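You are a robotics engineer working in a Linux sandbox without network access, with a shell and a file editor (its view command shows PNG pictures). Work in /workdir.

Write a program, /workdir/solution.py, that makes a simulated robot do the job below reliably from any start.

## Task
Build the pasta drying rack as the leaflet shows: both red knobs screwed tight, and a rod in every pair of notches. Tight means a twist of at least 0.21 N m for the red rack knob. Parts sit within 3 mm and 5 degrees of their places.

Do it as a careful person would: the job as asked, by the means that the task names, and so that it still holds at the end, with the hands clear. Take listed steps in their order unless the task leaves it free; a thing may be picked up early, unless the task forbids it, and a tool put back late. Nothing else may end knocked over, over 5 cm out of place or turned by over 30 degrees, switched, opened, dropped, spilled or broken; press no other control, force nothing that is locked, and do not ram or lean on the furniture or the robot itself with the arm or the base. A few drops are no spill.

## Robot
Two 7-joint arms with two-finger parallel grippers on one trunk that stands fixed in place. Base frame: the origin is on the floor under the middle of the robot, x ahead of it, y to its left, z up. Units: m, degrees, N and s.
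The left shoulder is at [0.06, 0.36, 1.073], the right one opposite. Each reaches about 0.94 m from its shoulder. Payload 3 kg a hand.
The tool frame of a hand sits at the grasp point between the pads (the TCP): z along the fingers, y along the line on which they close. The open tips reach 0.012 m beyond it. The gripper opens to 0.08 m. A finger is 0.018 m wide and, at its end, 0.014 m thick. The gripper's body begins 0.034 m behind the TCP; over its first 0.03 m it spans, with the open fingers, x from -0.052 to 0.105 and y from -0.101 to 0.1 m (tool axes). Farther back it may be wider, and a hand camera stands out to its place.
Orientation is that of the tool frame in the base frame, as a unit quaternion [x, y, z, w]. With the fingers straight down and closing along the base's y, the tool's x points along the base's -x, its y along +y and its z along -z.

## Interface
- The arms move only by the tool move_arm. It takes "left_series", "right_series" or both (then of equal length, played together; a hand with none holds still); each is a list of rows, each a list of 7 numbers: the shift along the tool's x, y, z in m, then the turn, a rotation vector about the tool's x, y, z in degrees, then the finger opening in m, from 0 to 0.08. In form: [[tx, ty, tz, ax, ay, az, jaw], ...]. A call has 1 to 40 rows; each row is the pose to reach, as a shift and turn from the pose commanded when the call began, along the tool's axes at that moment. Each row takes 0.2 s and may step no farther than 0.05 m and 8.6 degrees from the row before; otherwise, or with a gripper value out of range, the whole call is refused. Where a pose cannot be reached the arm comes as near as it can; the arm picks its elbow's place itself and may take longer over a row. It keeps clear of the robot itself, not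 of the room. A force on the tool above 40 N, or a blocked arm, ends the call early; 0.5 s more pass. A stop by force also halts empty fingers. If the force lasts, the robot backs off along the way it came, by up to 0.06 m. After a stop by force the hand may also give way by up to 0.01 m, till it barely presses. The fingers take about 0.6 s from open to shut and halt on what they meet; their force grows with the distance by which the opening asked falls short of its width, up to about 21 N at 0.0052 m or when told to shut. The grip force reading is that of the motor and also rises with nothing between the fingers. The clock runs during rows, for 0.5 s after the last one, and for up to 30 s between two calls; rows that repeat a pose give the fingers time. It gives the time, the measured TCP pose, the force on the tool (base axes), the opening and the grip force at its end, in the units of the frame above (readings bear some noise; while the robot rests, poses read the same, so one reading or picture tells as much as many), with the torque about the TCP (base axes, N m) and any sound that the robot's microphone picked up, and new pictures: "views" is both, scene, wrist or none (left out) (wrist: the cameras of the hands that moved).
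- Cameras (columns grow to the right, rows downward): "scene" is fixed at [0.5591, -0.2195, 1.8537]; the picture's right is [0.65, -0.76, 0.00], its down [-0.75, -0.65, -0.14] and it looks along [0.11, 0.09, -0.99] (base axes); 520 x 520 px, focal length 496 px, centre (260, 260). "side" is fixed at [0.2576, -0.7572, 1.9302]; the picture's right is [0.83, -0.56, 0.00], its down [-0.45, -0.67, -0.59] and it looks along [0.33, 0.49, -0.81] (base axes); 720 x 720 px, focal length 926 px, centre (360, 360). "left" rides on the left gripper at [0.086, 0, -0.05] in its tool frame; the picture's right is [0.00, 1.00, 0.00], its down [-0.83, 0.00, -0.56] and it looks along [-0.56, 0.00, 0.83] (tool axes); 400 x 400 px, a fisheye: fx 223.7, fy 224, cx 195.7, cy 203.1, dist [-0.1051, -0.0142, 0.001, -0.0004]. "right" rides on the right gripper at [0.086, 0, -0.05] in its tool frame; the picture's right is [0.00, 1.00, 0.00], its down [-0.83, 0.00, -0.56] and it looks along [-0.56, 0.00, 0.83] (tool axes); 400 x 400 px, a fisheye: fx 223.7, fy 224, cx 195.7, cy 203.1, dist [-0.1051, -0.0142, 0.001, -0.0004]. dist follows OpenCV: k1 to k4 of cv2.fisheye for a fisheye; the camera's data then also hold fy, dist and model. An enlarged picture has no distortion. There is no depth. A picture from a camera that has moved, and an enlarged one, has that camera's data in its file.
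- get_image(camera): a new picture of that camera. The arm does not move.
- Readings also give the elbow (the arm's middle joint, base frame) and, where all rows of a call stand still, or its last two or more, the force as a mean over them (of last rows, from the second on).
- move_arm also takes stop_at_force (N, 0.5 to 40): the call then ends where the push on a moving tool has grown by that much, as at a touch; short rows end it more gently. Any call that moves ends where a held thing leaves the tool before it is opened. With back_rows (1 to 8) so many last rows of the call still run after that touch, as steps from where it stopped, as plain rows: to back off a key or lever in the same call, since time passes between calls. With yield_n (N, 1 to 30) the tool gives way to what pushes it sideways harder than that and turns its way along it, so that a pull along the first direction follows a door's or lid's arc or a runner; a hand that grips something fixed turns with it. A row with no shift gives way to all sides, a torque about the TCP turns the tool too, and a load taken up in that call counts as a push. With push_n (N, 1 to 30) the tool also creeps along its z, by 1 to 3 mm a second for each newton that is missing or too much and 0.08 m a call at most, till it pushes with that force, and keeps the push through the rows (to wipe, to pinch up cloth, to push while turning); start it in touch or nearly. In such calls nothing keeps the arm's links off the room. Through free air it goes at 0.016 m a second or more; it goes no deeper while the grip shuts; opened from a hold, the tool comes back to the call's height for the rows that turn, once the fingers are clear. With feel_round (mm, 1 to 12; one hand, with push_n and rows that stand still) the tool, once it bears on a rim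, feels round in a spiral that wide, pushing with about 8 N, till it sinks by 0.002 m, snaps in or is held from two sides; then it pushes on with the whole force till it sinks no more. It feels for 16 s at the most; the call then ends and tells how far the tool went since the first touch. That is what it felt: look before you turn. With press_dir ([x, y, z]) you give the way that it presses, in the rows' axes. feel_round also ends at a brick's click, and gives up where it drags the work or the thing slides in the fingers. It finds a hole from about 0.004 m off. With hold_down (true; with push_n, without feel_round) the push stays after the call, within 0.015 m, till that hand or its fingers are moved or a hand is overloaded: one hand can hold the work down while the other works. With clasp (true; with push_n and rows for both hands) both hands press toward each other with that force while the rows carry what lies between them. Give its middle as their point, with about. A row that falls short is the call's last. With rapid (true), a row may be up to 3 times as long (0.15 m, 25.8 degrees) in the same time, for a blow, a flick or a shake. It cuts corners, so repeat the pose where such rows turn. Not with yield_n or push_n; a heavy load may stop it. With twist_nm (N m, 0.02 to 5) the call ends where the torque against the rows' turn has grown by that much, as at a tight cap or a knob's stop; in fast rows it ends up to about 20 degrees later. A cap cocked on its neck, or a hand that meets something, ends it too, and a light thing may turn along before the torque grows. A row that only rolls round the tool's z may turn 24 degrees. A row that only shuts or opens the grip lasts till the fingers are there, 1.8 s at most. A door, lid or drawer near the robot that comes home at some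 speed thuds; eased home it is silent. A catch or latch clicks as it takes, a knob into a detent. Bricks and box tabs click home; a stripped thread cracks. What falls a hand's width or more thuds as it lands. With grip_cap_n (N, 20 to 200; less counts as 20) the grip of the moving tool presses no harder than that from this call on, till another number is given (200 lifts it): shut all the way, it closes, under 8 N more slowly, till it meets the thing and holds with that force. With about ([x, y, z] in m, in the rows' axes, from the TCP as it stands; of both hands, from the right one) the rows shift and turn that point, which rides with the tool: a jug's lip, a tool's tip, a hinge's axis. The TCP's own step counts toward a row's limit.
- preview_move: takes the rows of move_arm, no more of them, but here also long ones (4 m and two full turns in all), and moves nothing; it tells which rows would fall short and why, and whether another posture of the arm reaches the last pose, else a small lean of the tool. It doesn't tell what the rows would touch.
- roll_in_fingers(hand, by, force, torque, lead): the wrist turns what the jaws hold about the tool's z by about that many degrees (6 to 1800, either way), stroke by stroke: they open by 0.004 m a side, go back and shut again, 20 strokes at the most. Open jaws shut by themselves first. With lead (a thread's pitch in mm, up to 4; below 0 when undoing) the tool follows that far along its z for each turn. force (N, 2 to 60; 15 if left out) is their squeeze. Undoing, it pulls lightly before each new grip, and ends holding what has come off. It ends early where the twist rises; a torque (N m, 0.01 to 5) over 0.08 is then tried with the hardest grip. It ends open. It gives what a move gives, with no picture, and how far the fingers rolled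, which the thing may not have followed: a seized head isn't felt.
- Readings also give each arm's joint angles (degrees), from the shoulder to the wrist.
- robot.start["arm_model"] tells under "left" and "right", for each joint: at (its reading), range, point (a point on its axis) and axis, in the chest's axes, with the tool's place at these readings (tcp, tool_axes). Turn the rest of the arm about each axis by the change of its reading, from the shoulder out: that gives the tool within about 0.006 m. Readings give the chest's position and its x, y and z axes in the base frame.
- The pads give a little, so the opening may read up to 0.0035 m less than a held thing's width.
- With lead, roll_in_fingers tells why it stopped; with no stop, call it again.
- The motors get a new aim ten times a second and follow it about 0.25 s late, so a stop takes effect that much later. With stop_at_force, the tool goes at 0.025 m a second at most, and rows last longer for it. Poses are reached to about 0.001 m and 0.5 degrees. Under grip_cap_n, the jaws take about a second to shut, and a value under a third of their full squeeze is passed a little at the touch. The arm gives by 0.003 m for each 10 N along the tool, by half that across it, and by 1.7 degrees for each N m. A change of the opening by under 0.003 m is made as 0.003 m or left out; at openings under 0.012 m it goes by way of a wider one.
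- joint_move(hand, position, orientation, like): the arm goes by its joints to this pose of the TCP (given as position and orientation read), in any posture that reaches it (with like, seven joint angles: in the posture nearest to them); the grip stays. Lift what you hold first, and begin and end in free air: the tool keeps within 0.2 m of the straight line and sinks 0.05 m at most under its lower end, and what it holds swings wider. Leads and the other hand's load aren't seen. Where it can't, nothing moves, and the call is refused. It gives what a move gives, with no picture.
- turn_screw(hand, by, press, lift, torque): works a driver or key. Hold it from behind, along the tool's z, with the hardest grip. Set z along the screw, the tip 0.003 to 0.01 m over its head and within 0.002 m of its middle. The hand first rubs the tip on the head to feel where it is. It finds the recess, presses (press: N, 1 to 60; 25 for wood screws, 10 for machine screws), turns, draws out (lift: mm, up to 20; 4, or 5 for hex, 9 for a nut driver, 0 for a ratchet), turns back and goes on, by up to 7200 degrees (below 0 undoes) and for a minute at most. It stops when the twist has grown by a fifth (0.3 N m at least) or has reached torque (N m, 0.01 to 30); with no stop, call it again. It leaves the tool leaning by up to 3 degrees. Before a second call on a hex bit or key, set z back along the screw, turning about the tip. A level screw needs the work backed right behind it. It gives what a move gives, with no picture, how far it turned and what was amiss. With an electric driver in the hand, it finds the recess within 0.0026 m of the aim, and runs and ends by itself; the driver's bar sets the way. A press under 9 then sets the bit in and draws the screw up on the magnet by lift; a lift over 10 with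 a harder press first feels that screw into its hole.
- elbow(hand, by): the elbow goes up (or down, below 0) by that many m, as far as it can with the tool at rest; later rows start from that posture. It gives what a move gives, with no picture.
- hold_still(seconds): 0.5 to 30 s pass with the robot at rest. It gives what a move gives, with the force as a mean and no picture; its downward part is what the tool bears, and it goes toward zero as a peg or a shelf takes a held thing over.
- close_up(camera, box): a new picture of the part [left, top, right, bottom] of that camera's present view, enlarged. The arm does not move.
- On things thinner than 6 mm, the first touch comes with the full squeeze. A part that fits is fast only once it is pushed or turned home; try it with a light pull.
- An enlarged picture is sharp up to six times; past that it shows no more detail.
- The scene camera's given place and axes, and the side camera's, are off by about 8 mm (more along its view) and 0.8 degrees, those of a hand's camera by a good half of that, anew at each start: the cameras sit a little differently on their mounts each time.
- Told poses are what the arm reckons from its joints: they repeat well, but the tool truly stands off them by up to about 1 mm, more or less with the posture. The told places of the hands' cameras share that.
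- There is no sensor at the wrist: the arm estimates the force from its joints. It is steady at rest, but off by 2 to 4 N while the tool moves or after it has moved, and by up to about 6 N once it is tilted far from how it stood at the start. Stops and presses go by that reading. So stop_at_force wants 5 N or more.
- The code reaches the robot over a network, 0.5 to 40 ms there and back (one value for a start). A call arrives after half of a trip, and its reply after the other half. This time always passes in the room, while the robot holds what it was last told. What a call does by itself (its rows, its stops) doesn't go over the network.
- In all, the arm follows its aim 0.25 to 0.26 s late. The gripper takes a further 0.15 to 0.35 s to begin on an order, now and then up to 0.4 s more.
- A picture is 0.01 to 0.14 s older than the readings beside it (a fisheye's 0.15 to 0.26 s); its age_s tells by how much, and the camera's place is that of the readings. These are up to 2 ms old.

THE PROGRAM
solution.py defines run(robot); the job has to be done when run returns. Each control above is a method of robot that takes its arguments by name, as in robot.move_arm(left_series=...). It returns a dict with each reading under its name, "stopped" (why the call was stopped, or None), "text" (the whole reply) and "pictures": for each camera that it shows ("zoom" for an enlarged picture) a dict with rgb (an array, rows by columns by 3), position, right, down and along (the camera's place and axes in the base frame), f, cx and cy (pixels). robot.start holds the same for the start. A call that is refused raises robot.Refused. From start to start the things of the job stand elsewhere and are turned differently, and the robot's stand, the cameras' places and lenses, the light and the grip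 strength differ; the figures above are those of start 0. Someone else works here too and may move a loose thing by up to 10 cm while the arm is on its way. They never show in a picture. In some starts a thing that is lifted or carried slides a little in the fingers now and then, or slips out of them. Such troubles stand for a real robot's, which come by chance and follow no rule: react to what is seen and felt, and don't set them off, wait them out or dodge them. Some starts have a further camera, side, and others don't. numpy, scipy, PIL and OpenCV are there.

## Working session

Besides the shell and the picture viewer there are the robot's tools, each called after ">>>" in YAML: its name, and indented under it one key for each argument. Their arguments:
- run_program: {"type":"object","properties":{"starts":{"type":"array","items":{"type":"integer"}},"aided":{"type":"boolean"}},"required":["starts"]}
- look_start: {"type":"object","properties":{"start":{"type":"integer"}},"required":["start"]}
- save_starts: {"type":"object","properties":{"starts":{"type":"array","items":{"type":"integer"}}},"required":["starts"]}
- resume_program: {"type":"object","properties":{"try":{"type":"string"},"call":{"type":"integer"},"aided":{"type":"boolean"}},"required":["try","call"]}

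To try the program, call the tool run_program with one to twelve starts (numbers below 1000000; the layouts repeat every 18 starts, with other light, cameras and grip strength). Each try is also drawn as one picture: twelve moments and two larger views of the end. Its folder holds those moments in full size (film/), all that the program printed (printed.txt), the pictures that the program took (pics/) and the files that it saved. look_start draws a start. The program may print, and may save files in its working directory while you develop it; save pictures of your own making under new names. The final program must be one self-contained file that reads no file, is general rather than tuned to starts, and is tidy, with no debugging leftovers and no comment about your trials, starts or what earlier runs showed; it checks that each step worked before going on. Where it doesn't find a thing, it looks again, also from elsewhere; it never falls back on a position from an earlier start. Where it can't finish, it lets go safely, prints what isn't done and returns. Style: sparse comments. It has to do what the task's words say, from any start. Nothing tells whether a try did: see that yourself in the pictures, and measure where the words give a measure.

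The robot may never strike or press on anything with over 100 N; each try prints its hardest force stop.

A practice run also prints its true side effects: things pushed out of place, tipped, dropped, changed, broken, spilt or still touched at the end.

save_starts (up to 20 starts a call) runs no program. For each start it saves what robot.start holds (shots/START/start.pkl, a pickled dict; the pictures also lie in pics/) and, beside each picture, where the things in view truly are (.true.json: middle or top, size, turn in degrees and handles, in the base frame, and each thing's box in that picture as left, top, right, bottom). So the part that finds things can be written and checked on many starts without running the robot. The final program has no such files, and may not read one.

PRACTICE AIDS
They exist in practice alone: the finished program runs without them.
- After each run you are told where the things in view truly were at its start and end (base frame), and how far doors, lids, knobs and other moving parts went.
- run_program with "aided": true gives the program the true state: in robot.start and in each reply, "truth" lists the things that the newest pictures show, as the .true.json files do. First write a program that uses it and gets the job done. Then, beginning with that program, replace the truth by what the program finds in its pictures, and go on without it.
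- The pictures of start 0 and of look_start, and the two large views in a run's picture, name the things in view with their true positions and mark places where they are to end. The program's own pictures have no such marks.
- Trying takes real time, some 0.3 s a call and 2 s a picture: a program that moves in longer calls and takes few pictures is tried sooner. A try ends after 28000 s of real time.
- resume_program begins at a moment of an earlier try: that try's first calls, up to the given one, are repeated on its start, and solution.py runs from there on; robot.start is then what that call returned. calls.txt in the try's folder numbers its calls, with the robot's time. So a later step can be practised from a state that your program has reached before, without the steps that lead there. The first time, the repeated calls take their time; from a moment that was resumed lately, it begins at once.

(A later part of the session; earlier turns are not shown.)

```bash
cd /workdir; cat src/g_job.py
```

```text
# ---------------------------------------------------------------- the job

TAPS = sorted(itertools.product(range(-3, 4), range(-2, 3)), key=lambda tap: tap[0] ** 2 + 1.8 * tap[1] ** 2)
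WIDTHS = {UPRIGHT: (0.018, 0.026), RAIL: (0.009, 0.029), KNOB: (0.018, 0.031), ROD: (0.005, 0.012)}
SLIDING = (0.004, 0.0007, 0.004, 0.7, 4, 0.7)
STEADY = (0.001, 0.0005, 0.001, 0.5, 1, 0.5)
PITCH, KNOB_GRIP_Z = 0.001, 0.0185
FIRM, TIGHT = 0.25, 0.35


class Job(Lookout):
    def __init__(self, robot):
        super().__init__(robot)
        self.tight, self.true, self.tows = set(), set(), 0

    def clamp(self, arm, part, hold):
        """Looks once more and grips the part; gives its pose in the tool's frame."""
        shape = part.shape
        arm.opening = OPENING[shape]
        self.travel(arm, hold @ shift(z=-HOVER))
        seen, grasp = self.confirm(arm, part), inverse(hold) @ squared(part).pose
        if shape is KNOB:
            hold = shift(*(seen.middle - part.middle) * (1, 1, 0)) @ hold
        else:
            hold = squared(seen).pose @ inverse(grasp)
        part.put(seen.pose)
        arm.settle(hold @ shift(z=-0.028), 0.02)
        if arm.move(hold, step=0.005, stop_at_force=10):
            self.snags.append(hold)
            raise Setback(f"the fingers met something beside the {shape.name}")
        if not WIDTHS[shape][0] < arm.grip(0) < WIDTHS[shape][1]:
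            raise Setback(f"the fingers missed the {shape.name}")
        return grasp

    def take(self, arm, part, hold):
        arm.grasp, arm.load = self.clamp(arm, part, hold), part.shape
        self.loose.remove(part)
        arm.move(shift(z=0.035) @ arm.tool, step=0.01)

    def check_load(self, arm, views, spread):
        """Measures how the load sits in the fingers."""
        swings = (0, 2.5, -2.5, 5, -5) if arm.load is UPRIGHT else (0,)
        guesses = [Part(arm.load, arm.tool @ turn(y=swing) @ arm.grasp) for swing in swings]
        held, backed = best_fit(slid(arm.carried) if spread is SLIDING else guesses, views, spread, arm.tool, enough=0.79)
        if backed < self.sure(arm.load) - 0.06:
            raise Setback(f"the {arm.load.name} has slipped")
        arm.grasp = inverse(arm.tool) @ held.pose

    def check_target(self, arm, part, views, spread, frame=None):
        """Measures, in the same views as the load, the part that is to take it."""
        seen, backed = fit(part, views, spread, frame, [arm.carried, *self.screens(part)])
        if backed < 0.5:
            raise Setback(f"the {part.shape.name} is not where it was")
        return seen

    def carry(self, arm, pose):
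        """Takes the load to a pose and looks whether it has slid on the way."""
        for _ in range(2):
            self.travel(arm, pose @ inverse(arm.grasp))
            arm.rest()
            view = arm.look_at_load()
            self.check_load(arm, [view], SLIDING)
            if np.linalg.norm(arm.carried.corners - apply(pose, arm.load.corners), axis=1).max() < 0.005:
                break
        return view

    def withdraw(self, arm, opening):
        arm.grip(opening)
        arm.move(arm.tool @ shift(z=-0.02), arm.drawn_in(arm.tool @ shift(z=-HOVER)), step=0.012)

    def release(self, arm):
        part, arm.load = arm.carried, None
        self.loose.append(part)
        self.withdraw(arm, OPENING[part.shape])
        return part

    def insert(self, arm, goal, entry, pitch):
        """Lowers the load into goal; where it meets the rim, entry above goal, it taps round about."""
        frame = turn(z=heading((goal @ inverse(arm.grasp))[:3, 0]))
        for tap in TAPS:
            aim = shift(*apply(frame, (*tap, 0)) * pitch) @ goal
            arm.bring(shift(z=entry + 0.003) @ aim)
            arm.lower(0.009, 6)
            if arm.carried.pose[2, 3] < goal[2, 3] + entry - 0.003:
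                arm.lower(arm.carried.pose[2, 3] - goal[2, 3] + 0.004, 6 if arm.load is KNOB else 10)
                if arm.carried.pose[2, 3] < goal[2, 3] + 0.0025:
                    return
            arm.move(shift(z=goal[2, 3] + entry + 0.003 - arm.carried.pose[2, 3]) @ arm.tool, step=0.005)
        raise Setback(f"the {arm.load.name} does not go home")

    def set_upright(self, arm, place, goal):
        self.carry(arm, shift(z=0.04) @ goal)
        arm.bring(shift(z=0.026) @ goal)
        arm.rest()
        views = [arm.look(arm.carried.corners), arm.look(apply(goal, block((-0.012, -0.012, -0.008), (0.012, 0.012, 0.035))))]
        self.check_load(arm, views, STEADY)
        base = self.check_target(arm, self.base, views, (0.002, 0.002, 0, 0, 0, 0.4))
        self.insert(arm, base.pose @ inverse(self.base.pose) @ goal, -FOOT_Z, 0.0008)
        self.loose.remove(self.release(arm))

    def set_rail(self, arm, place, goal):
        upright = place.beside(UPRIGHT).on(self.base)
        aside = goal[:3, 1] * np.sign(goal[:3, 1] @ (arm.shoulder - goal[:3, 3]))
        views = [self.carry(arm, shift(*0.035 * aside + 0.042 * UP) @ goal)]
        views += [arm.look(apply(arm.carried.pose, block((-0.03, -0.013, 0), (0.03, 0.013, RAIL_Z)))),
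                  arm.look(apply(upright.pose, block((-0.015, -0.015, 0.13), (0.015, 0.015, STUD_Z))))]
        self.check_load(arm, views[:2], STEADY)
        seen = self.check_target(arm, upright, views[::2], (0.001, 0.001, 0.0002, 0.7, 0.7, 2), upright.pose)
        twisted = heading((inverse(upright.pose) @ seen.pose)[:3, 0])
        aim = flat(*apply(seen.pose, (0, 0, TENON_Z))[:2], goal[2, 3], heading(goal[:3, 0]) + twisted)
        arm.bring(shift(z=0.038) @ aim)
        self.insert(arm, aim, TENON_Z - RAIL_SEAT_Z, 0.0008)
        arm.move(shift(*arm.carried.pose[:3, 3]) @ turn(z=-twisted) @ shift(*-arm.carried.pose[:3, 3]) @ arm.tool, angle=2)
        self.loose.remove(self.release(arm))

    def find_stud(self, arm, place, view):
        upright = place.beside(UPRIGHT).on(self.base)
        rail = place.beside(RAIL).on(self.base)
        rail = self.check_target(arm, rail, [view], (0.002, 0.002, 0.0002, 0.3, 0.3, 3))
        upright = Part(UPRIGHT, rail.pose @ turn(z=-90) @ shift(z=-RAIL_SEAT_Z))
        seen, _ = fit(upright, [view], (0.0006, 0.0006, 0, 0, 0, 3), screens=[arm.carried, rail])
        return apply(seen.pose, (0, 0, STUD_Z))

    def set_knob(self, arm, place, goal):
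        self.carry(arm, shift(z=0.032) @ goal)
        view = arm.look(np.vstack([arm.carried.corners, apply(goal, ring(0.02, 0))]))
        self.check_load(arm, [view], STEADY)
        stud, idle = self.find_stud(arm, place, view), [arm.twist]
        self.insert(arm, flat(*stud - 0.006 * UP, heading(goal[:3, 0])), 0.006, 0.0015)
        arm.load = None
        self.filled.append(place)
        self.screw(arm, place, np.r_[stud[:2], goal[2, 3] + KNOB_GRIP_Z], idle)

    def turn_knob(self, arm, axis, angle, step, press=0.0, **options):
        """Turns the hand clockwise about a vertical axis, following the thread."""
        back = inverse(arm.tool)
        rows = [shift(*axis - (press + PITCH * turned / 360) * UP) @ turn(z=-turned) @ shift(*-axis) @ arm.tool
                for turned in np.linspace(0, angle, int(np.ceil(angle / step)) + 1)[1:]]
        return arm.play([untwist(back @ row) for row in rows], **options)

    def regrip_knob(self, arm, axis):
        """Opens the fingers, winds the wrist back and grips again; gives the twists read with empty fingers."""
        arm.grip(0.038)
        back = arm.winding(arm.tool) - 140
        arm.play([(0, 0, 0, 0, 0, angle) for angle in np.linspace(0, back, int(abs(back) // 22) + 2)[1:]])
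        idle = [arm.twist]
        arm.move(hand_pose(axis, arm.mid_yaw(axis) + 140))
        idle.append(arm.twist)
        if not WIDTHS[KNOB][0] < arm.grip(0) < WIDTHS[KNOB][1]:
            raise Setback("the fingers missed the knob")
        return idle

    def screw(self, arm, place, axis, idle):
        """Turns the gripped knob down stroke by stroke, and then in small steps until it is tight."""
        turned, twists = 0, []
        while turned < 3600:
            before = arm.winding(arm.tool)
            met = self.turn_knob(arm, axis, min(275, before + 125), 7, 0.001 if turned < 400 else 0.0003, twist_nm=0.25)
            idle += [] if met else [arm.twist]
            for step in range(9 if met else 0):
                self.turn_knob(arm, axis, 2.5, 2.5)
                arm.rest()
                twists.append(arm.twist - np.median(idle))
                if sum(twist > FIRM for twist in twists) >= 5 or step and min(twists[-2:]) > TIGHT:
                    arm.grip(0.038)
                    arm.move(shift(z=0.05) @ arm.tool, step=0.012)
                    return self.check_knob(arm, place)
                if step and max(twists[-2:]) < 0.12:
                    break
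            turned += max(60, before - arm.winding(arm.tool))
            if arm.winding(arm.tool) < -100 or met and max(twists[-2:]) > 0.12:
                idle += self.regrip_knob(arm, axis)
        raise Setback("the knob does not get tight")

    def check_knob(self, arm, place):
        """A knob that is tight has to sit down on its rail."""
        arm.rest()
        knob = place.on(self.base)
        view = arm.look(np.vstack([knob.corners, apply(knob.pose, ring(0.04, 0))]))
        rail = self.sight(place.beside(RAIL), [view], (0.003, 0.003, 0.0002, 0.3, 0.3, 4))
        if not rail:
            raise Setback("the rail is not where it was")
        knob = Part(KNOB, rail.pose @ shift(z=RAIL_Z))
        seen, backed = fit(knob, [view], (0.0004, 0.0004, 0.003, 0, 0, 0))
        if backed < 0.5 or seen.pose[2, 3] > knob.pose[2, 3] + 0.002:
            raise Setback("the knob does not sit on its rail")
        self.tight.add(place)

    def tighten(self, place):
        """Goes on with a knob that is already on its stud."""
        knob = place.on(self.base)
        arm = self.arms_for(knob)[0]
        arm.opening = 0.038
        self.travel(arm, hand_pose(knob.middle + 0.06 * UP, arm.mid_yaw(knob.middle) + 60))
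        arm.rest()
        view = arm.look(np.vstack([knob.corners, apply(knob.pose, ring(0.04, 0.01))]))
        seen, backed = fit(Part(KNOB, shift(z=0.003) @ knob.pose), [view], (0.001, 0.001, 0.004, 0, 0, 0))
        if backed < 0.5:
            raise Setback("the knob is not on its stud")
        axis = np.r_[seen.pose[:2, 3], knob.pose[2, 3] + KNOB_GRIP_Z]
        if arm.move(hand_pose(axis, arm.mid_yaw(axis) + 60), step=0.005, stop_at_force=8):
            raise Setback("the fingers met something beside the knob")
        self.screw(arm, place, axis, self.regrip_knob(arm, axis))

    def square(self, place):
        """Turns a rail, which the tightening has twisted along, back across the base."""
        rail = place.on(self.base)
        things = [thing for thing in self.things() if apart(thing.pose, rail.pose) > 0.001]
        options = [(self.strain(arm, hold, OPENING[RAIL], things, rail) + effort, arm, hold) for arm in self.arms
                   for along, effort in [(-0.069, 0), (0.069, 0), (-0.043, 0.5), (0.043, 0.5)] for spin in (0, 180)
                   for hold in [rail.pose @ hand_pose((along, 0, RAIL_Z), spin)]]
        strain, arm, hold = min(options, key=lambda option: option[0])
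        grasp, aim = inverse(rail.pose) @ hold, 0.0
        for number in range(5):
            seen = self.sight(place, [self.rack_view(arm)], (0.002, 0.002, 0.0005, 0.5, 0.5, 4))
            if not seen:
                raise Setback("the rail is not where it was")
            error = wrap(heading(seen.pose[:3, 0]) - heading(place.on(self.base).pose[:3, 0]), 180)
            if abs(error) < 0.5 + 0.2 * number or strain == np.inf or number == 4:
                break
            aim = np.clip(aim - error, -3, 3) if number else 0.0
            arm.opening = OPENING[RAIL]
            self.travel(arm, shift(z=0.04) @ seen.pose @ grasp)
            if arm.move(seen.pose @ grasp, step=0.005, stop_at_force=8):
                raise Setback("the fingers met something beside the rail")
            arm.grip(0)
            arm.move(seen.pose @ turn(z=aim - error) @ grasp, step=0.002, angle=1.5, stop_at_force=12)
            arm.grip(OPENING[RAIL])
            arm.move(shift(z=0.04) @ arm.tool, step=0.012)
        self.true.add(place)

    def measure_rails(self, arm):
        view = self.rack_view(arm)
        self.rails = [self.sight(place, [view]) for place in PLACES if place.shape is RAIL]
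        if not all(self.rails):
            raise Setback("a rail is not where it was")
        return view

    def set_rod(self, arm, place, goal):
        goal = self.notches(place) @ inverse(place.on(self.base).pose) @ goal
        view = self.carry(arm, shift(z=0.022) @ goal)
        rail = min(self.rails, key=lambda one: np.linalg.norm(one.middle - view.eye))
        notch = apply(rail.pose, (place.offset[1, 3], 0, ROD_Z))
        views = [view, arm.look(notch + block((-0.025, -0.025, -0.01), (0.025, 0.025, 0.03)))]
        self.check_load(arm, views, STEADY)
        seen = self.check_target(arm, rail, views, (0.0015, 0.0015, 0.001, 0.3, 0.3, 0.3), shift(*notch))
        goal = shift(*apply(seen.pose, (place.offset[1, 3], 0, ROD_Z)) - notch) @ goal
        arm.bring(shift(z=0.012) @ goal)
        arm.lower(0.012, 6)
        rod = self.release(arm)
        if not self.in_notches(place, [self.measure_rails(arm)]):
            raise Setback("a rod missed its notches")
        self.loose.remove(rod)

    def mount(self, place):
        """Fills a place with the handiest loose part; tells whether there was one."""
        parts = [part for part in self.loose if part.shape is place.shape]
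        for part in sorted(parts, key=lambda one: (self.stored(one), -round(one.middle[2] / 0.03), one.middle[0])):
            plan = self.plan_mounting(part, place)
            if plan:
                arm, hold, goal = plan
                if place.shape is ROD and not self.rails:
                    self.measure_rails(arm)
                self.take(arm, part, hold)
                {UPRIGHT: self.set_upright, RAIL: self.set_rail, KNOB: self.set_knob, ROD: self.set_rod}[part.shape](
                    arm, place, goal)
                if place not in self.filled:
                    self.filled.append(place)
                return True
        return False

    def put_down(self, arm, pose):
        self.travel(arm, shift(z=0.035) @ pose @ inverse(arm.grasp))
        arm.rest()
        with contextlib.suppress(Setback):
            self.check_load(arm, [arm.look_at_load()], SLIDING)
            arm.bring(shift(z=0.02) @ pose)
        lowest = min(arm.carried.lowest, arm.body(arm.tool, OPENING[arm.load])[:, 2].min() - 0.0015)
        arm.lower(lowest - self.table, 6)
        part = self.release(arm)
        part.put(resting(part.shape, evened(part.pose) @ part.pose, *part.middle[:2], self.table).pose)
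        return part

    def set_aside(self, part):
        """Takes a part to a bare spot, turning a knob over on the way; tells whether there was a way to."""
        self.awkward.append(part.pose)
        plan = None if part.standing else self.plan_set_down(part)
        if plan:
            arm, hold, pose = plan
            self.take(arm, part, hold)
            part = self.put_down(arm, pose)
            self.follow(part)
        return bool(plan)

    def follow(self, part):
        """Sees how a part has come to lie."""
        self.examine(part)
        if part not in self.loose:
            raise Setback(f"the {part.shape.name} is not where it was expected")

    def slide(self, part):
        """Slides a part with the fingertips on its top; tells whether there was a useful way to."""
        plan = self.plan_slide(part)
        if not plan:
            return False
        arm, tool, step = plan
        arm.opening = 0.036
        self.travel(arm, arm.drawn_in(shift(z=0.04) @ tool @ shift(z=-0.03)))
        seen = self.confirm(arm, part)
        arm.grip(0)
        arm.move(shift(*seen.middle - part.middle + 0.006 * UP) @ tool)
        if not arm.lower(0.012, 6):
            raise Setback(f"the fingers missed the {part.shape.name}")
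        arm.move(*[arm.tool] * 4, shift(*step) @ arm.tool, step=0.003, push_n=7, press_dir=(-tool[2, :3]).tolist())
        arm.move(shift(z=0.04) @ arm.tool, step=0.01)
        part.put(shift(*step) @ seen.pose)
        self.follow(part)
        return True

    def tip(self, rail):
        """Tips a rail over toward its foot; tells whether there was room to."""
        plan = self.plan_tip(rail, self.things(rail))
        if not plan:
            return False
        arm, poses, fallen = plan
        arm.opening = 0.016
        self.travel(arm, shift(z=HOVER) @ poses[0])
        change = shift(*(self.confirm(arm, rail).middle - rail.middle) * (1, 1, 0))
        poses = [change @ pose for pose in poses]
        arm.move(shift(z=0.03) @ poses[0])
        if arm.move(poses[0], step=0.005, stop_at_force=8) or arm.move(*poses[1:], stop_at_force=12):
            raise Setback("the rail does not tip")
        arm.move(shift(z=0.05) @ arm.tool)
        rail.put(change @ fallen)
        self.follow(rail)
        return True

    def tow(self):
        """Moves the base, by an upright that stands in it, to where it is handy; tells whether there was a way to."""
        plan = self.plan_tow()
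        if plan:
            arm, upright, hold, steps = plan
            self.tows, self.rails = self.tows + 1, None
            self.clamp(arm, upright, hold)
            link = inverse(self.base.pose) @ arm.tool
            arm.move(*[step @ link for step in steps], step=0.004, angle=2, stop_at_force=28)
            towed = arm.tool @ inverse(link)
            self.base = Part(BASE, flat(*towed[:2, 3], self.base.pose[2, 3], heading(towed[:3, 0])))
            self.withdraw(arm, OPENING[UPRIGHT])
            self.measure_base(arm)
        return bool(plan)

    def crowded(self, part):
        """Whether the rack will be in the way of the hand that takes this part."""
        things = self.things(part) + [place.on(self.base) for place in PLACES[:6] if place not in self.filled]
        return self.ease(part, things) > self.ease(part, self.things(part)) + 2.5

    def advance(self):
        """Does the next step; tells whether there was one."""
        for part in self.loose:
            if part.shape in (RAIL, KNOB) and part.tilt > 40 and (part.shape is RAIL and self.tip(part) or self.set_aside(part)):
                return True
        if self.tows < 6 and TowPlanner(self).lacking and (self.tow() if self.filled else self.fill(self.order(UPRIGHT)[-1])):
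            return True
        for part in self.loose:
            if part.shape in (RAIL, KNOB) and len(self.filled) < 2 and self.crowded(part) and self.set_aside(part):
                return True
        for place in self.filled:
            if place.shape is KNOB and place not in self.tight:
                self.tighten(place)
                return True
        for shape in UPRIGHT, RAIL, KNOB, ROD:
            askew = [place for place in self.filled if place.shape is RAIL and place not in self.true]
            if shape is ROD and askew:
                self.square(askew[0])
                return True
            for place in self.order(shape):
                return self.fill(place)
        return False

    def order(self, shape):
        """The empty places for a shape, the farthest first."""
        shoulder = self.usual(shape).shoulder
        away = np.sign(self.base.pose[:3, 1] @ (self.base.middle - shoulder))
        return sorted((place for place in PLACES if place.shape is shape and place not in self.filled), reverse=True,
                      key=lambda place: (away * place.offset[1, 3], np.linalg.norm(place.on(self.base).middle - shoulder)))

    def fill(self, place):
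        """Fills a place, or else makes a part ready for it."""
        shape = place.shape
        parts = [part for part in self.loose if part.shape is shape]
        if (self.mount(place) or any(map(self.set_aside, itertools.chain(self.blockers(parts), parts)))
                or any(map(self.slide, parts))):
            return True
        if self.missing(shape):
            raise Setback(f"a {shape.name} was not found")
        knobs = [part for part in self.loose if part.shape is KNOB and part not in parts]
        if knobs and self.doubt:
            self.set_aside(knobs[RANDOM.integers(len(knobs))])
        raise Setback(f"no {shape.name} can be taken")

    def let_go(self):
        """Frees both hands, setting down what they carry."""
        for arm in self.arms:
            if arm.load and arm.gap < WIDTHS[arm.load][0]:
                arm.load = None
            if arm.load:
                arm.move(arm.drawn_in(shift(z=0.035) @ arm.tool), step=0.01)
                held, things = arm.carried, self.things() + [place.on(self.base) for place in PLACES]
                spots = self.free_spots(arm, held, things)
                for _, pose in self.set_downs(arm, held, arm.grasp, spots, things, {}):
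                    if self.strain(arm, pose @ inverse(arm.grasp), OPENING[arm.load], things) < np.inf:
                        self.put_down(arm, pose)
                        break
            elif arm.tool[2, 3] < arm.home[2, 3] - 0.05:
                arm.grip(min(0.08, max(0.015, arm.gap + 0.01 * (arm.opening == 0))))
                arm.move(arm.drawn_in(arm.tool @ shift(z=-0.04)), step=0.01)

    def park(self):
        for arm in self.arms:
            self.travel(arm, arm.home)

    def undone(self):
        empty = [place.shape.name for place in PLACES if place not in self.filled]
        report = [f"{empty.count(name)} x {name} not in place" for name in dict.fromkeys(empty)]
        return report + ["a knob is not tight" for place in self.filled if place.shape is KNOB and place not in self.tight]

    def build(self):
        for arm in self.arms:
            arm.move(arm.drawn_in(shift(z=max(0, arm.home[2, 3] - arm.tool[2, 3])) @ arm.tool))
        for _ in range(20):
            try:
                self.let_go()
                self.review()
                for _ in range(60):
                    if not self.advance():
                        self.inspect_rack()
                        if not self.undone():
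                            return
            except Setback as setback:
                print(f"setback: {setback}")
                self.doubt, self.rails = self.doubt + 0.3, None
                self.tight &= set(self.filled)


def run(robot):
    job = Job(robot)
    job.build()
    for step in job.let_go, job.park:
        try:
            step()
        except Setback as setback:
            print(f"setback: {setback}")
    print("not done: " + "; ".join(job.undone()) if job.undone() else "the rack is built")
```

```bash
cd /workdir; cat src/e_plan.py
```

```text
# ---------------------------------------------------------------- planning

HOVER = 0.07
OPENING = {UPRIGHT: 0.036, RAIL: 0.036, KNOB: 0.039, ROD: 0.015}
FITTINGS = {UPRIGHT: [turn(z=spin) for spin in range(0, 360, 90)],
            RAIL: [turn(z=spin) for spin in (0, 180)],
            KNOB: [turn(z=spin) for spin in range(0, 360, 15)],
            ROD: [turn(x=flip) @ turn(z=spin) for flip in (0, 180) for spin in np.arange(0, 360, 7.5)]}


def holds(part, middle_only=False):
    """Ways to take a part, as (effort, tool pose)."""
    if part.shape is UPRIGHT:
        for spin, lean in itertools.product(range(0, 360, 90), (20, 10, 30, 0, 45)):
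            hand = hand_pose((-0.006 * (lean > 40), 0, 0.146), 0, lean)
            yield abs(lean - 20) / 20, squared(part).pose @ turn(z=spin) @ hand
        spots = [] if middle_only or part.standing else [0, -0.03, 0.03, -0.055, 0.055]
        for spin, lean, along, rise in itertools.product((0, 180), (0, -15, -30, -42), spots, (0.004, 0.009, 0.014)):
            yield abs(lean) / 25 + 25 * abs(along) + 100 * rise, level(part) @ hand_pose((along, 0, rise), spin, lean)
    elif part.shape is RAIL:
        frame = level(part)
        top = apply(inverse(frame), part.corners)[:, 2].max()
        spots = [0.0] if middle_only else [0.0, -0.043, 0.043]
        for spin, lean, along, rise in itertools.product((0, 180), (8, 0, -12, -25), spots, (-0.001, 0.002, 0.005)):
            yield (abs(lean - 8) / 25 + 25 * abs(along) + 200 * (rise + 0.001),
                   frame @ hand_pose((along, 0, top + rise), spin, lean))
    elif part.shape is ROD:
        for spin, lean, along, roll in itertools.product((0, 180), (0, -12), (-0.03, 0, 0.035), np.arange(-3, 4) * 7.5):
            yield (abs(lean) / 15 + 20 * (along + 0.03) + abs(roll) / 40,
                   level(part) @ turn(z=spin) @ turn(x=roll) @ hand_pose((along, 0, 0.005), 0, lean))
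    else:
        lying = 45 < part.tilt < 135
        yaws = heading(part.pose[:3, 2]) + np.arange(0, 360, 90) if lying else np.arange(0, 360, 15)
        leans = [0] if middle_only else [0, 25, -25, -47]
        for yaw, lean, height in itertools.product(yaws, leans, (0.017, 0.021, 0.025, 0.03)):
            point = [*apply(part.pose, (0, 0, 0.013))[:2], part.lowest + height + 0.0005 * bool(lean)]
            hold = hand_pose(point, yaw, lean)
            if height < 0.03 or abs(hold[:3, 1] @ part.pose[:3, 2]) > 0.9 and not lean:
                yield abs(lean) / 100 + 200 * (height - 0.017), hold


def landing(knob):
    """The effort still to come when a knob is let go in this attitude."""
    return knob.tilt / 50 if knob.tilt < 25 else 3 if 75 < knob.tilt < 112 else 6 if knob.tilt > 170 else np.inf


class Bench:
    """The robot and what it knows about the table."""

    def __init__(self, robot):
        self.robot, self.readings = robot, robot.start
        self.arms = self.left, self.right = Arm(self, "left"), Arm(self, "right")
        self.table = self.base = self.board = self.tray = self.ground = self.brink = None
        self.loose, self.filled, self.snags, self.awkward, self.doubt = [], [], [], [], 0

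    def call(self, name, **arguments):
        try:
            reply = getattr(self.robot, name)(**arguments)
        except self.robot.Refused as refusal:
            raise Setback(f"{name} was refused: {refusal}") from None
        if "left_position" in reply:
            self.readings = reply
        return reply

    @property
    def slabs(self):
        return [slab for slab in (self.base, self.board, self.tray) if slab]

    @property
    def rack(self):
        return [place.on(self.base) for place in self.filled]

    def things(self, *without):
        return [thing for thing in self.slabs + self.rack + self.loose if thing not in without]

    def floor(self, x, y):
        """The height of what a thing at (x, y) would lie on."""
        tops = [slab.pose[2, 3] for slab in self.slabs if slab.distance(np.array([[x, y, slab.pose[2, 3] - 0.002]]))[0] < 0]
        return max(tops, default=self.table)

    def laid(self, part, *without):
        """A level part as it would come to rest on what lies under it: a bar leans if that is uneven."""
        frame = shift(*part.middle) if part.shape is KNOB else level(part)
        half = apply(inverse(frame), part.corners).max(axis=0) - 0.004 * (part.shape is KNOB)
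        under = [apply(inverse(frame) @ thing.pose, thing.shape.cover) for thing in self.things(*without) if not thing.standing]
        under = np.vstack(under + [[(end * half[0], 0, self.table - part.middle[2]) for end in (-1, 1)]])
        under = under[(np.abs(under[:, :2]) <= half[:2]).all(axis=1) & (under[:, 2] < 0.045)]
        pitches = np.zeros(1) if part.shape is KNOB else np.arange(-30, 30.1, 0.5)
        heights = (under[:, 2] + np.outer(np.tan(np.radians(pitches)), under[:, 0])).max(axis=1)
        rise = heights.min() + part.middle[2] - part.lowest
        return Part(part.shape, frame @ shift(z=rise) @ turn(y=pitches[heights.argmin()]) @ inverse(frame) @ part.pose)

    def screens(self, part):
        """What may hide a part; the slabs are sunk a little, to spare the edges that lie on them."""
        sunk = [Part(slab.shape, shift(z=-0.002) @ slab.pose) for slab in self.slabs if slab.shape is not part.shape]
        return sunk + [thing for thing in self.rack + self.loose
                       if thing.shape is not part.shape or np.linalg.norm(thing.middle - part.middle) > 0.012]

    def room(self, points, things, radii=0.0):
        """The least distance of points from the table and from things, up to 0.025 m."""
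        low, high = points.min(axis=0) - np.max(radii) - 0.025, points.max(axis=0) + np.max(radii) + 0.025
        near = [thing for thing in things if (thing.low < high).all() and (thing.high > low).all()]
        gaps = [points[:, 2] - (self.table or 0.0)] + [thing.distance(points, radii + 0.025) for thing in near]
        return min(0.025, (np.min(gaps, axis=0) - radii).min())

    def strain(self, arm, tool, opening, things, between=None):
        """How cramped it is to work at this pose and leave it again; between is the part between the fingers."""
        if slant(tool) > 49 or not arm.reaches(tool, 0.01):
            return np.inf
        poses = [tool, tool @ shift(z=-HOVER / 3), tool @ shift(z=-HOVER), shift(z=0.04) @ tool]
        slack, cost = min(map(arm.slack, poses)), 0.0
        if slack < 0.004:
            return np.inf
        fingers = 2 * len(FINGER_POINTS)
        for pose in poses:
            body = arm.body(pose, opening)
            tips, hand = self.room(body[:fingers], things), self.room(body[fingers:], things, BODY_RADII[fingers:])
            own = self.room(body[fingers:], [between], BODY_RADII[fingers:]) if between else np.inf
            if tips < 0 or min(hand, own) < 0.002:
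                return np.inf
            cost = max(cost, 3 * max(0, 1 - tips / 0.004) ** 2 + 3 * max(0, 1 - min(hand, own + 0.01) / 0.015) ** 2)
        return cost + 2 * max(0, 1 - slack / 0.025) ** 2 + (arm.winding(tool) / 180) ** 4 + self.doubt * RANDOM.random()

    def choose(self, part, options, goals, arms, things=None):
        """The easiest (arm, tool pose at the part, pose to bring it to), or None.

        goals(arm, grasp) lists (effort, pose of the part) by rising effort.
        """
        things, opening = self.things(part) if things is None else things, OPENING[part.shape]
        picks = [(effort + 3 * rank + self.strain(arm, hold, opening, things, part), arm, hold)
                 for effort, hold in options for rank, arm in enumerate(arms)
                 if not any(apart(hold, snag) < 0.015 and abs(hold[:3, 1] @ snag[:3, 1]) > 0.95 for snag in self.snags)]
        best, choice, known = np.inf, None, {}
        for cost, arm, hold in sorted(picks, key=lambda pick: pick[0]):
            if cost >= best:
                break
            grasp = inverse(hold) @ squared(part).pose
            for effort, pose in goals(arm, grasp):
                if cost + effort >= best:
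                    break
                tool = pose @ inverse(grasp)
                key = arm.side, (tool.round(3) + 0.0).tobytes()
                if key not in known:
                    known[key] = self.strain(arm, tool, opening, things, Part(part.shape, pose))
                if cost + effort + known[key] < best:
                    best, choice = cost + effort + known[key], (arm, hold, pose)
        return choice

    def usual(self, shape):
        return self.right if shape is ROD else self.left

    def arms_for(self, part):
        return sorted(self.arms, key=lambda arm: np.linalg.norm(part.middle - arm.shoulder))

    def ease(self, part, things):
        """The effort to take a part in the way that mounting needs."""
        return min(effort + self.strain(self.usual(part.shape), hold, OPENING[part.shape], things, part)
                   for effort, hold in holds(part, middle_only=True))

    def blockers(self, parts):
        """Loose things without which one of these parts could be taken."""
        for part in parts:
            if self.ease(part, self.things(part)) == np.inf:
                yield from [other for other in self.loose if other is not part and other.gap([part]) < 0.15
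                            and self.ease(part, self.things(part, other)) < np.inf]

    def plan_mounting(self, part, place):
        seat = place.on(self.base).pose
        drops = (0.001, 0.003, 0.005) if part.shape is ROD else (0.0,)

        def goals(arm, grasp):
            poses = [(slant(seat @ fitting @ inverse(grasp)), seat @ fitting) for fitting in FITTINGS[part.shape]]
            return sorted((((tilt / 45) ** 2 + 200 * drop, shift(z=drop) @ pose) for tilt, pose in poses for drop in drops
                           if tilt < 49), key=lambda goal: goal[0])

        return self.choose(part, holds(part, middle_only=True), goals, self.arms_for(part))

    def plan_tip(self, rail, things):
        """The arm, the fingers' way and where the rail will be when it is tipped over a long edge, or None."""
        on_side = rail.tilt < 135
        half, height = (RAIL_Z / 2, 2 * RAIL.high[1]) if on_side else (RAIL.high[1], RAIL_Z)
        pivot = flat(*rail.middle[:2], self.table, heading(rail.pose[:3, 2 if on_side else 1])) @ shift(x=-half)
        fallen, rolled = (resting(RAIL, rail.pose, *apply(pivot, (-way, 0, 0))[:2], self.table)
                          for way in (height / 2, height))
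        if (rail.lowest > self.table + 0.005 or read_plan(self.ground, rolled.middle[None])[0] < 0.015
                or rolled.gap(things) < 0.006):
            return None
        edge = [apply(turn(y=-angle), (2 * half, 0, height)) + (0.009, 0, 0.006) for angle in range(0, 65, 5)]
        ways = [[pivot @ hand_pose(point, yaw) for point in [edge[0] + (0.007, 0, 0), *edge]] for yaw in (0, 180)]
        options = [(max(self.strain(arm, pose, 0.016, things, rail) for pose in (poses[0], poses[-1])), arm, poses)
                   for arm in self.arms for poses in ways]
        strain, arm, poses = min(options, key=lambda option: option[0])
        return (arm, poses, fallen.pose) if strain < np.inf else None

    def plan_slide(self, part):
        """The arm, its pose on a part's top and the step that gives the part more room or brings it nearer; or None."""
        things, floor = self.things(part), self.floor(*part.middle[:2])
        beside = [thing for thing in things if thing.high[2] > part.lowest + 0.003]
        shoulder, top = self.arms_for(part)[0].shoulder, apply(part.pose, part.shape.points)[:, 2].max()

        def merit(step):
            way = [Part(part.shape, shift(*share * step) @ part.pose) for share in (0, 0.33, 0.67, 1)]
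            gaps, far = [one.gap(beside) for one in way], np.linalg.norm((way[-1].middle - shoulder)[:2]) - 0.74
            if (self.floor(*(part.middle + 1.3 * step)[:2]) != floor or min(gaps) < min(0.003, gaps[0] - 0.001)
                    or read_plan(self.brink, way[-1].corners).min() < 0):
                return -1
            return min(gaps[-1], 0.035) - max(far, 0) - 0.05 * np.linalg.norm(step)

        step = max(np.vstack([ring(length, 0) for length in (0.015, 0.03, 0.06)]), key=merit)
        if top > floor + 0.04 or merit(step) < merit(0 * step) + 0.004:
            return None
        frame, options = flat(*part.middle[:2], top, heading(level(part)[:3, 0])), []
        spots = (0,) if part.shape is KNOB else (0, -0.06, 0.06)
        for arm, along, spin, lean in itertools.product(self.arms, spots, range(0, 360, 30), (0, -8, 8, -16, -28, -40)):
            tool = frame @ hand_pose((along, 0, 0), spin, lean) @ shift(-0.009 * np.sign(lean), 0, -0.012)
            strain = max(self.strain(arm, pose, 0, things, part) for pose in (tool, shift(*step) @ tool))
            options.append((strain + abs(lean) / 8 + 50 * abs(along) + 0.5 * bool(spin % 90), arm, tool))
        effort, arm, tool = min(options, key=lambda option: option[0])
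        return (arm, tool, step) if effort < np.inf else None

    def handy(self, part, things):
        """Whether a part would lie clear of things, and so that the next step can be done with it."""
        if (read_plan(self.ground, apply(part.pose, part.shape.cover)).min() < 0.015
                or part.gap(things) < (0.035 if part.shape is RAIL else 0.02)
                or any(apart(part.pose, pose) < 0.03 and part.pose[:3, 2] @ pose[:3, 2] > 0.9 for pose in self.awkward)):
            return False
        if part.shape is RAIL and part.tilt > 40:
            return bool(self.plan_tip(part, things))
        return part.shape in (KNOB, ROD) or self.ease(part, things) < 3.5

    def free_spots(self, arm, part, things):
        """Bare spots on the table as (effort, x, y), well away from the rack and handy for the part's usual arm."""
        spots = GRID[::12, ::12][self.ground[::12, ::12] > 0.035]
        points = np.c_[spots, np.full(len(spots), self.table + 0.008)]
        free = np.min([thing.distance(points) for thing in things] + [read_plan(self.ground, points)], axis=0)
        ranges = [np.linalg.norm(spots - one.shoulder[:2], axis=1) for one in (arm, self.usual(part.shape))]
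        effort = (25 * (0.075 - free).clip(0) + 10 * (np.abs(ranges[1] - 0.67) - 0.04).clip(0)
                  + 5 * (0.35 - np.linalg.norm(spots - self.base.middle[:2], axis=1)).clip(0))
        order = [i for i in np.argsort(effort) if free[i] > 0.035 and ranges[0][i] < 0.8]
        return [(effort[i], *spots[i]) for i in order[:30]]

    def set_downs(self, arm, held, grasp, spots, things, known):
        """Ways to set a part down on one of these spots, as (effort, pose) by rising effort; a knob may be turned over."""
        shape, tool, attitudes = held.shape, held.pose @ inverse(grasp), []
        for change in (0, -25, 25, -47, 47, -72, 72) if shape is KNOB else (0,):
            hand = tool @ turn(y=change) if shape is KNOB else evened(tool @ grasp) @ tool
            part = Part(shape, hand @ grasp)
            effort = landing(part) if shape is KNOB else 0
            if slant(hand) < 49 and effort < np.inf:
                sunk = part.lowest - arm.body(hand, OPENING[shape])[:, 2].min()
                for pose in (turn(z=yaw) @ part.pose for yaw in range(0, 360, 20)):
                    facing_away = 1 + pose[0, 2] if shape in (KNOB, UPRIGHT) and part.tilt > 45 else 0
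                    attitudes.append((effort + facing_away, pose, max(0, sunk + 0.002)))
        for (effort, attitude, rise), (extra, x, y) in sorted(itertools.product(attitudes, spots),
                                                              key=lambda pair: pair[0][0] + pair[1][0]):
            key = x, y, (attitude[:3, :3].round(2) + 0.0).tobytes()
            if key not in known:
                part = resting(shape, attitude, x, y, self.table)
                known[key] = part if self.handy(part, things) else None
            if known[key] and arm.reaches(known[key].pose @ inverse(grasp), 0.02):
                yield effort + extra, shift(z=rise) @ known[key].pose

    def plan_set_down(self, part):
        things = self.things(part) + [place.on(self.base) for place in PLACES if place not in self.filled]
        spots, known = {arm: self.free_spots(arm, part, things) for arm in self.arms}, {}

        def goals(arm, grasp):
            return self.set_downs(arm, squared(part), grasp, spots[arm], things, known)

        return self.choose(part, holds(part), goals, self.arms_for(part))

    def plan_tow(self):
        """The arm, the upright that it grips, its pose there and the base's poses on the way; or None."""
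        planner, base, others = TowPlanner(self), self.base.pose, self.slabs[1:] + self.loose
        bare = [place for place in self.filled if place.shape is UPRIGHT and place.beside(RAIL) not in self.filled]
        tows = sorted((tow for place in bare for tow in planner.ways(place)), key=lambda tow: tow[0])
        for _, place, run, first, length, last in tows[:120]:
            upright = place.on(self.base)
            things = [thing for thing in self.things() if apart(thing.pose, upright.pose) > 0.001]
            steps = [base @ turn(z=first * one) @ shift(*run * length * two) @ turn(z=last * three)
                     for share in np.linspace(0.25, 3, 12) for one, two, three in [(share - np.arange(3)).clip(0, 1)]]
            # Only a pull along the fingers' closing line does not tip the base.
            options = [(effort + rank + self.strain(arm, hold, OPENING[UPRIGHT], things, upright), arm, hold)
                       for effort, hold in holds(upright) if abs(hold[:3, 1] @ base[:3, :3] @ run) > 0.9
                       for rank, arm in enumerate(self.arms)]
            for strain, arm, hold in sorted(options, key=lambda option: option[0]):
                tools = [hold] + [step @ inverse(base) @ hold for step in steps]
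                if (strain < 6 and np.abs(np.diff([arm.winding(tool) for tool in tools])).max() < 90
                        and all(self.strain(arm, tool, OPENING[UPRIGHT], others) < 4.5 for tool in tools[::-1])):
                    return arm, upright, hold, steps
        return None

    def headroom(self, arm, tool, things):
        room = self.room(arm.body(tool, arm.opening or arm.gap), things, BODY_RADII)
        return min(room, self.room(apply(tool @ arm.grasp, arm.load.cover), things)) if arm.load else room

    def route(self, arm, goal):
        """Poses that lead to goal over or round whatever is in the way."""
        start, things = arm.tool, self.things()
        ends = [(pose, self.headroom(arm, pose, things) - 0.002) for pose in (start, goal)]

        def passable(row, margin):
            wanted = min(margin, *(room + 0.15 * np.hypot(*(row - pose)[:2, 3]) for pose, room in ends))
            return arm.slack(row) > min(0.003, arm.slack(start)) and self.headroom(arm, row, things) > wanted

        low = min(start[2, 3], goal[2, 3])
        detours = sorted(itertools.product(np.arange(0, 0.43, 0.035), (0, 0.08, 0.2), (0, 0.06, -0.06)),
                         key=lambda detour: np.abs(detour) @ (1, 1, 4))
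        for margin, (rise, inward, sideways) in itertools.product((0.02, 0.008, 0.003), detours):
            one, other = (shift(y=sideways * (pose[2, 3] == low)) @ pose for pose in (start, goal))
            first, last = (shift(z=max(0, low + rise - pose[2, 3])) @ pose for pose in (one, other))
            vias = [arm.drawn_in(first), arm.drawn_in(first, inward), arm.drawn_in(last, inward), arm.drawn_in(last)]
            poses = [start, one, *vias, other, goal] if rise or inward or sideways else [start, goal]
            poses = [pose for before, pose in itertools.pairwise(poses) if not np.allclose(before, pose)] or [goal]
            rows = arm.path([start, *poses], 0.015, 6)
            if all(passable(rows[i], margin) for i in RANDOM.permutation(len(rows))):
                return poses
        raise Setback(f"no clear way for the {arm.side} hand")

    def travel(self, arm, goal):
        """Goes to goal, with the other hand parked."""
        for other in self.arms:
            if other is not arm and apart(other.tool, other.home) > 0.02:
                other.move(*self.route(other, other.home), step=0.04)
        if abs(arm.reading("joint angles")[2]) > 50 and not arm.load:
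            arm.move(*self.route(arm, arm.home), step=0.04)
            arm.unwind()
        arm.move(*self.route(arm, goal), step=0.04)

    def viewpoint(self, arm, part, distance, leans=(0, -17, -34), earlier=()):
        """A tool pose from which the camera has a good view of a part, unlike the earlier views."""
        things, now = self.things(part), arm.coordinates(arm.tool)
        points = apply(part.pose, part.shape.points[::max(1, len(part.shape.points) // 40)])
        best, choice = np.inf, None
        for more, (rank, lean), yaw in itertools.product((0, 0.07, 0.14), enumerate(leans), range(0, 360, 30)):
            tool = arm.vantage(part.middle, distance + more, yaw, lean)
            cost = 0.4 * rank + 10 * more + abs(arm.coordinates(tool)[6] - now[6]) / 250 + self.doubt * RANDOM.random()
            eye = (tool @ arm.mount)[:3, 3]
            for view in earlier:
                swing = np.cross(unit(view.eye - part.middle), unit(eye - part.middle))
                swing = np.linalg.norm(swing) if part.shape is KNOB else abs(swing @ level(part)[:3, 0])
                cost += 8 * max(0, 0.55 - swing)
            if cost < best and arm.reaches(tool, 0.015) and self.headroom(arm, tool, self.things()) > 0.022:
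                cost += 6 * np.any([thing.hides(eye, points) for thing in things], axis=0).mean()
                if cost < best:
                    best, choice = cost, tool
        if choice is None:
            raise Setback(f"no view of the {part.shape.name}")
        return choice


class TowPlanner:
    """Finds a turn, a straight run and another turn that bring the base to where both hands can work on it.

    Points and directions on the table are complex numbers.
    """

    TURNS, RUNS = 7.5 * np.arange(13), 0.0125 * np.arange(15)
    RIM = np.array([complex(x, y) for x, y, _ in skin((-0.118, -0.068, 0), (0.118, 0.068, 0), 0.025)
                    if abs(x) > 0.11 or abs(y) > 0.06])

    def __init__(self, bench):
        self.left, self.right = (complex(*arm.shoulder[:2]) for arm in bench.arms)
        self.bench, self.middle, self.way = bench, complex(*bench.base.pose[:2, 3]), complex(*bench.base.pose[:2, 0])
        self.lacking = self.shortfall(self.middle, self.way)

    def least(self, plan, middle, way):
        """The least value of a plan of the table under the base's rim."""
        cells = (np.expand_dims(middle, -1) + np.expand_dims(way, -1) * self.RIM - complex(*GRID[0, 0])) / CELL
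        return plan[np.rint(cells.real).astype(int).clip(0, plan.shape[0] - 1),
                    np.rint(cells.imag).astype(int).clip(0, plan.shape[1] - 1)].min(axis=-1)

    def shortfall(self, middle, way, spare=0.0):
        """By how much holes or rods lie out of reach, or the base stands over the table's edge."""
        total = np.maximum(0, spare - 0.008 - self.least(self.bench.brink, middle, way))
        for side in (-1, 1):
            rod = middle + side * NOTCH_X[-1] * 1j * way - self.right
            total += np.maximum(0, abs(middle + side * HOLE_X * way - self.left) - 0.78 + spare)
            total += np.maximum(0, abs(rod) - 0.8 - 0.095 * abs((rod / way).imag) / abs(rod) + spare)
        return total

    def ways(self, place):
        """Useful tows by the upright at a place, as (score, place, direction of the run, turn, run, turn)."""
        points = GRID.reshape(-1, 2)
        free = np.min([thing.distance(np.c_[points, np.full(len(points), thing.middle[2])], 0.12)
                       for thing in self.bench.slabs[1:] + self.bench.loose], axis=0).reshape(GRID.shape[:2])
        hole = place.offset[0, 3]
        for run, one, other in itertools.product((1, -1, 1j, -1j), (1, -1), (1, -1)):
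            first, length, last = np.meshgrid(one * self.TURNS, self.RUNS, other * self.TURNS, indexing="ij")
            middle = self.middle + self.way * np.exp(1j * np.radians(first)) * run * length
            way = self.way * np.exp(1j * np.radians(first + last))
            gap, edge = self.least(free, middle, way), self.least(self.bench.brink, middle, way)
            reach = -np.minimum(abs(middle + hole * way - self.left), abs(middle + hole * way - self.right))
            safe = np.all([value > min(wanted, value[0, 0, 0] - 0.002)
                           for value, wanted in [(gap, 0.015), (edge, -0.025), (reach, -0.8)]], axis=0)
            for stage in safe[:, 0, 0], safe[:, :, 0], safe:
                np.logical_and.accumulate(stage, axis=-1, out=stage)
            effort = (abs(first) + abs(last)) / 90 + length * (5 if run == np.sign(hole) else 12)
            score = (effort + 300 * self.shortfall(middle, way, 0.008) + 25 * self.shortfall(middle, way, 0.03)
                     + 25 * (0.06 - gap).clip(0))
            useful = safe & (self.shortfall(middle, way) <= 0.8 * self.lacking)
            for at in sorted(zip(*np.nonzero(useful)), key=score.__getitem__)[:25]:
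                yield score[at], place, np.array([run.real, run.imag, 0]), first[at], length[at], last[at]
```

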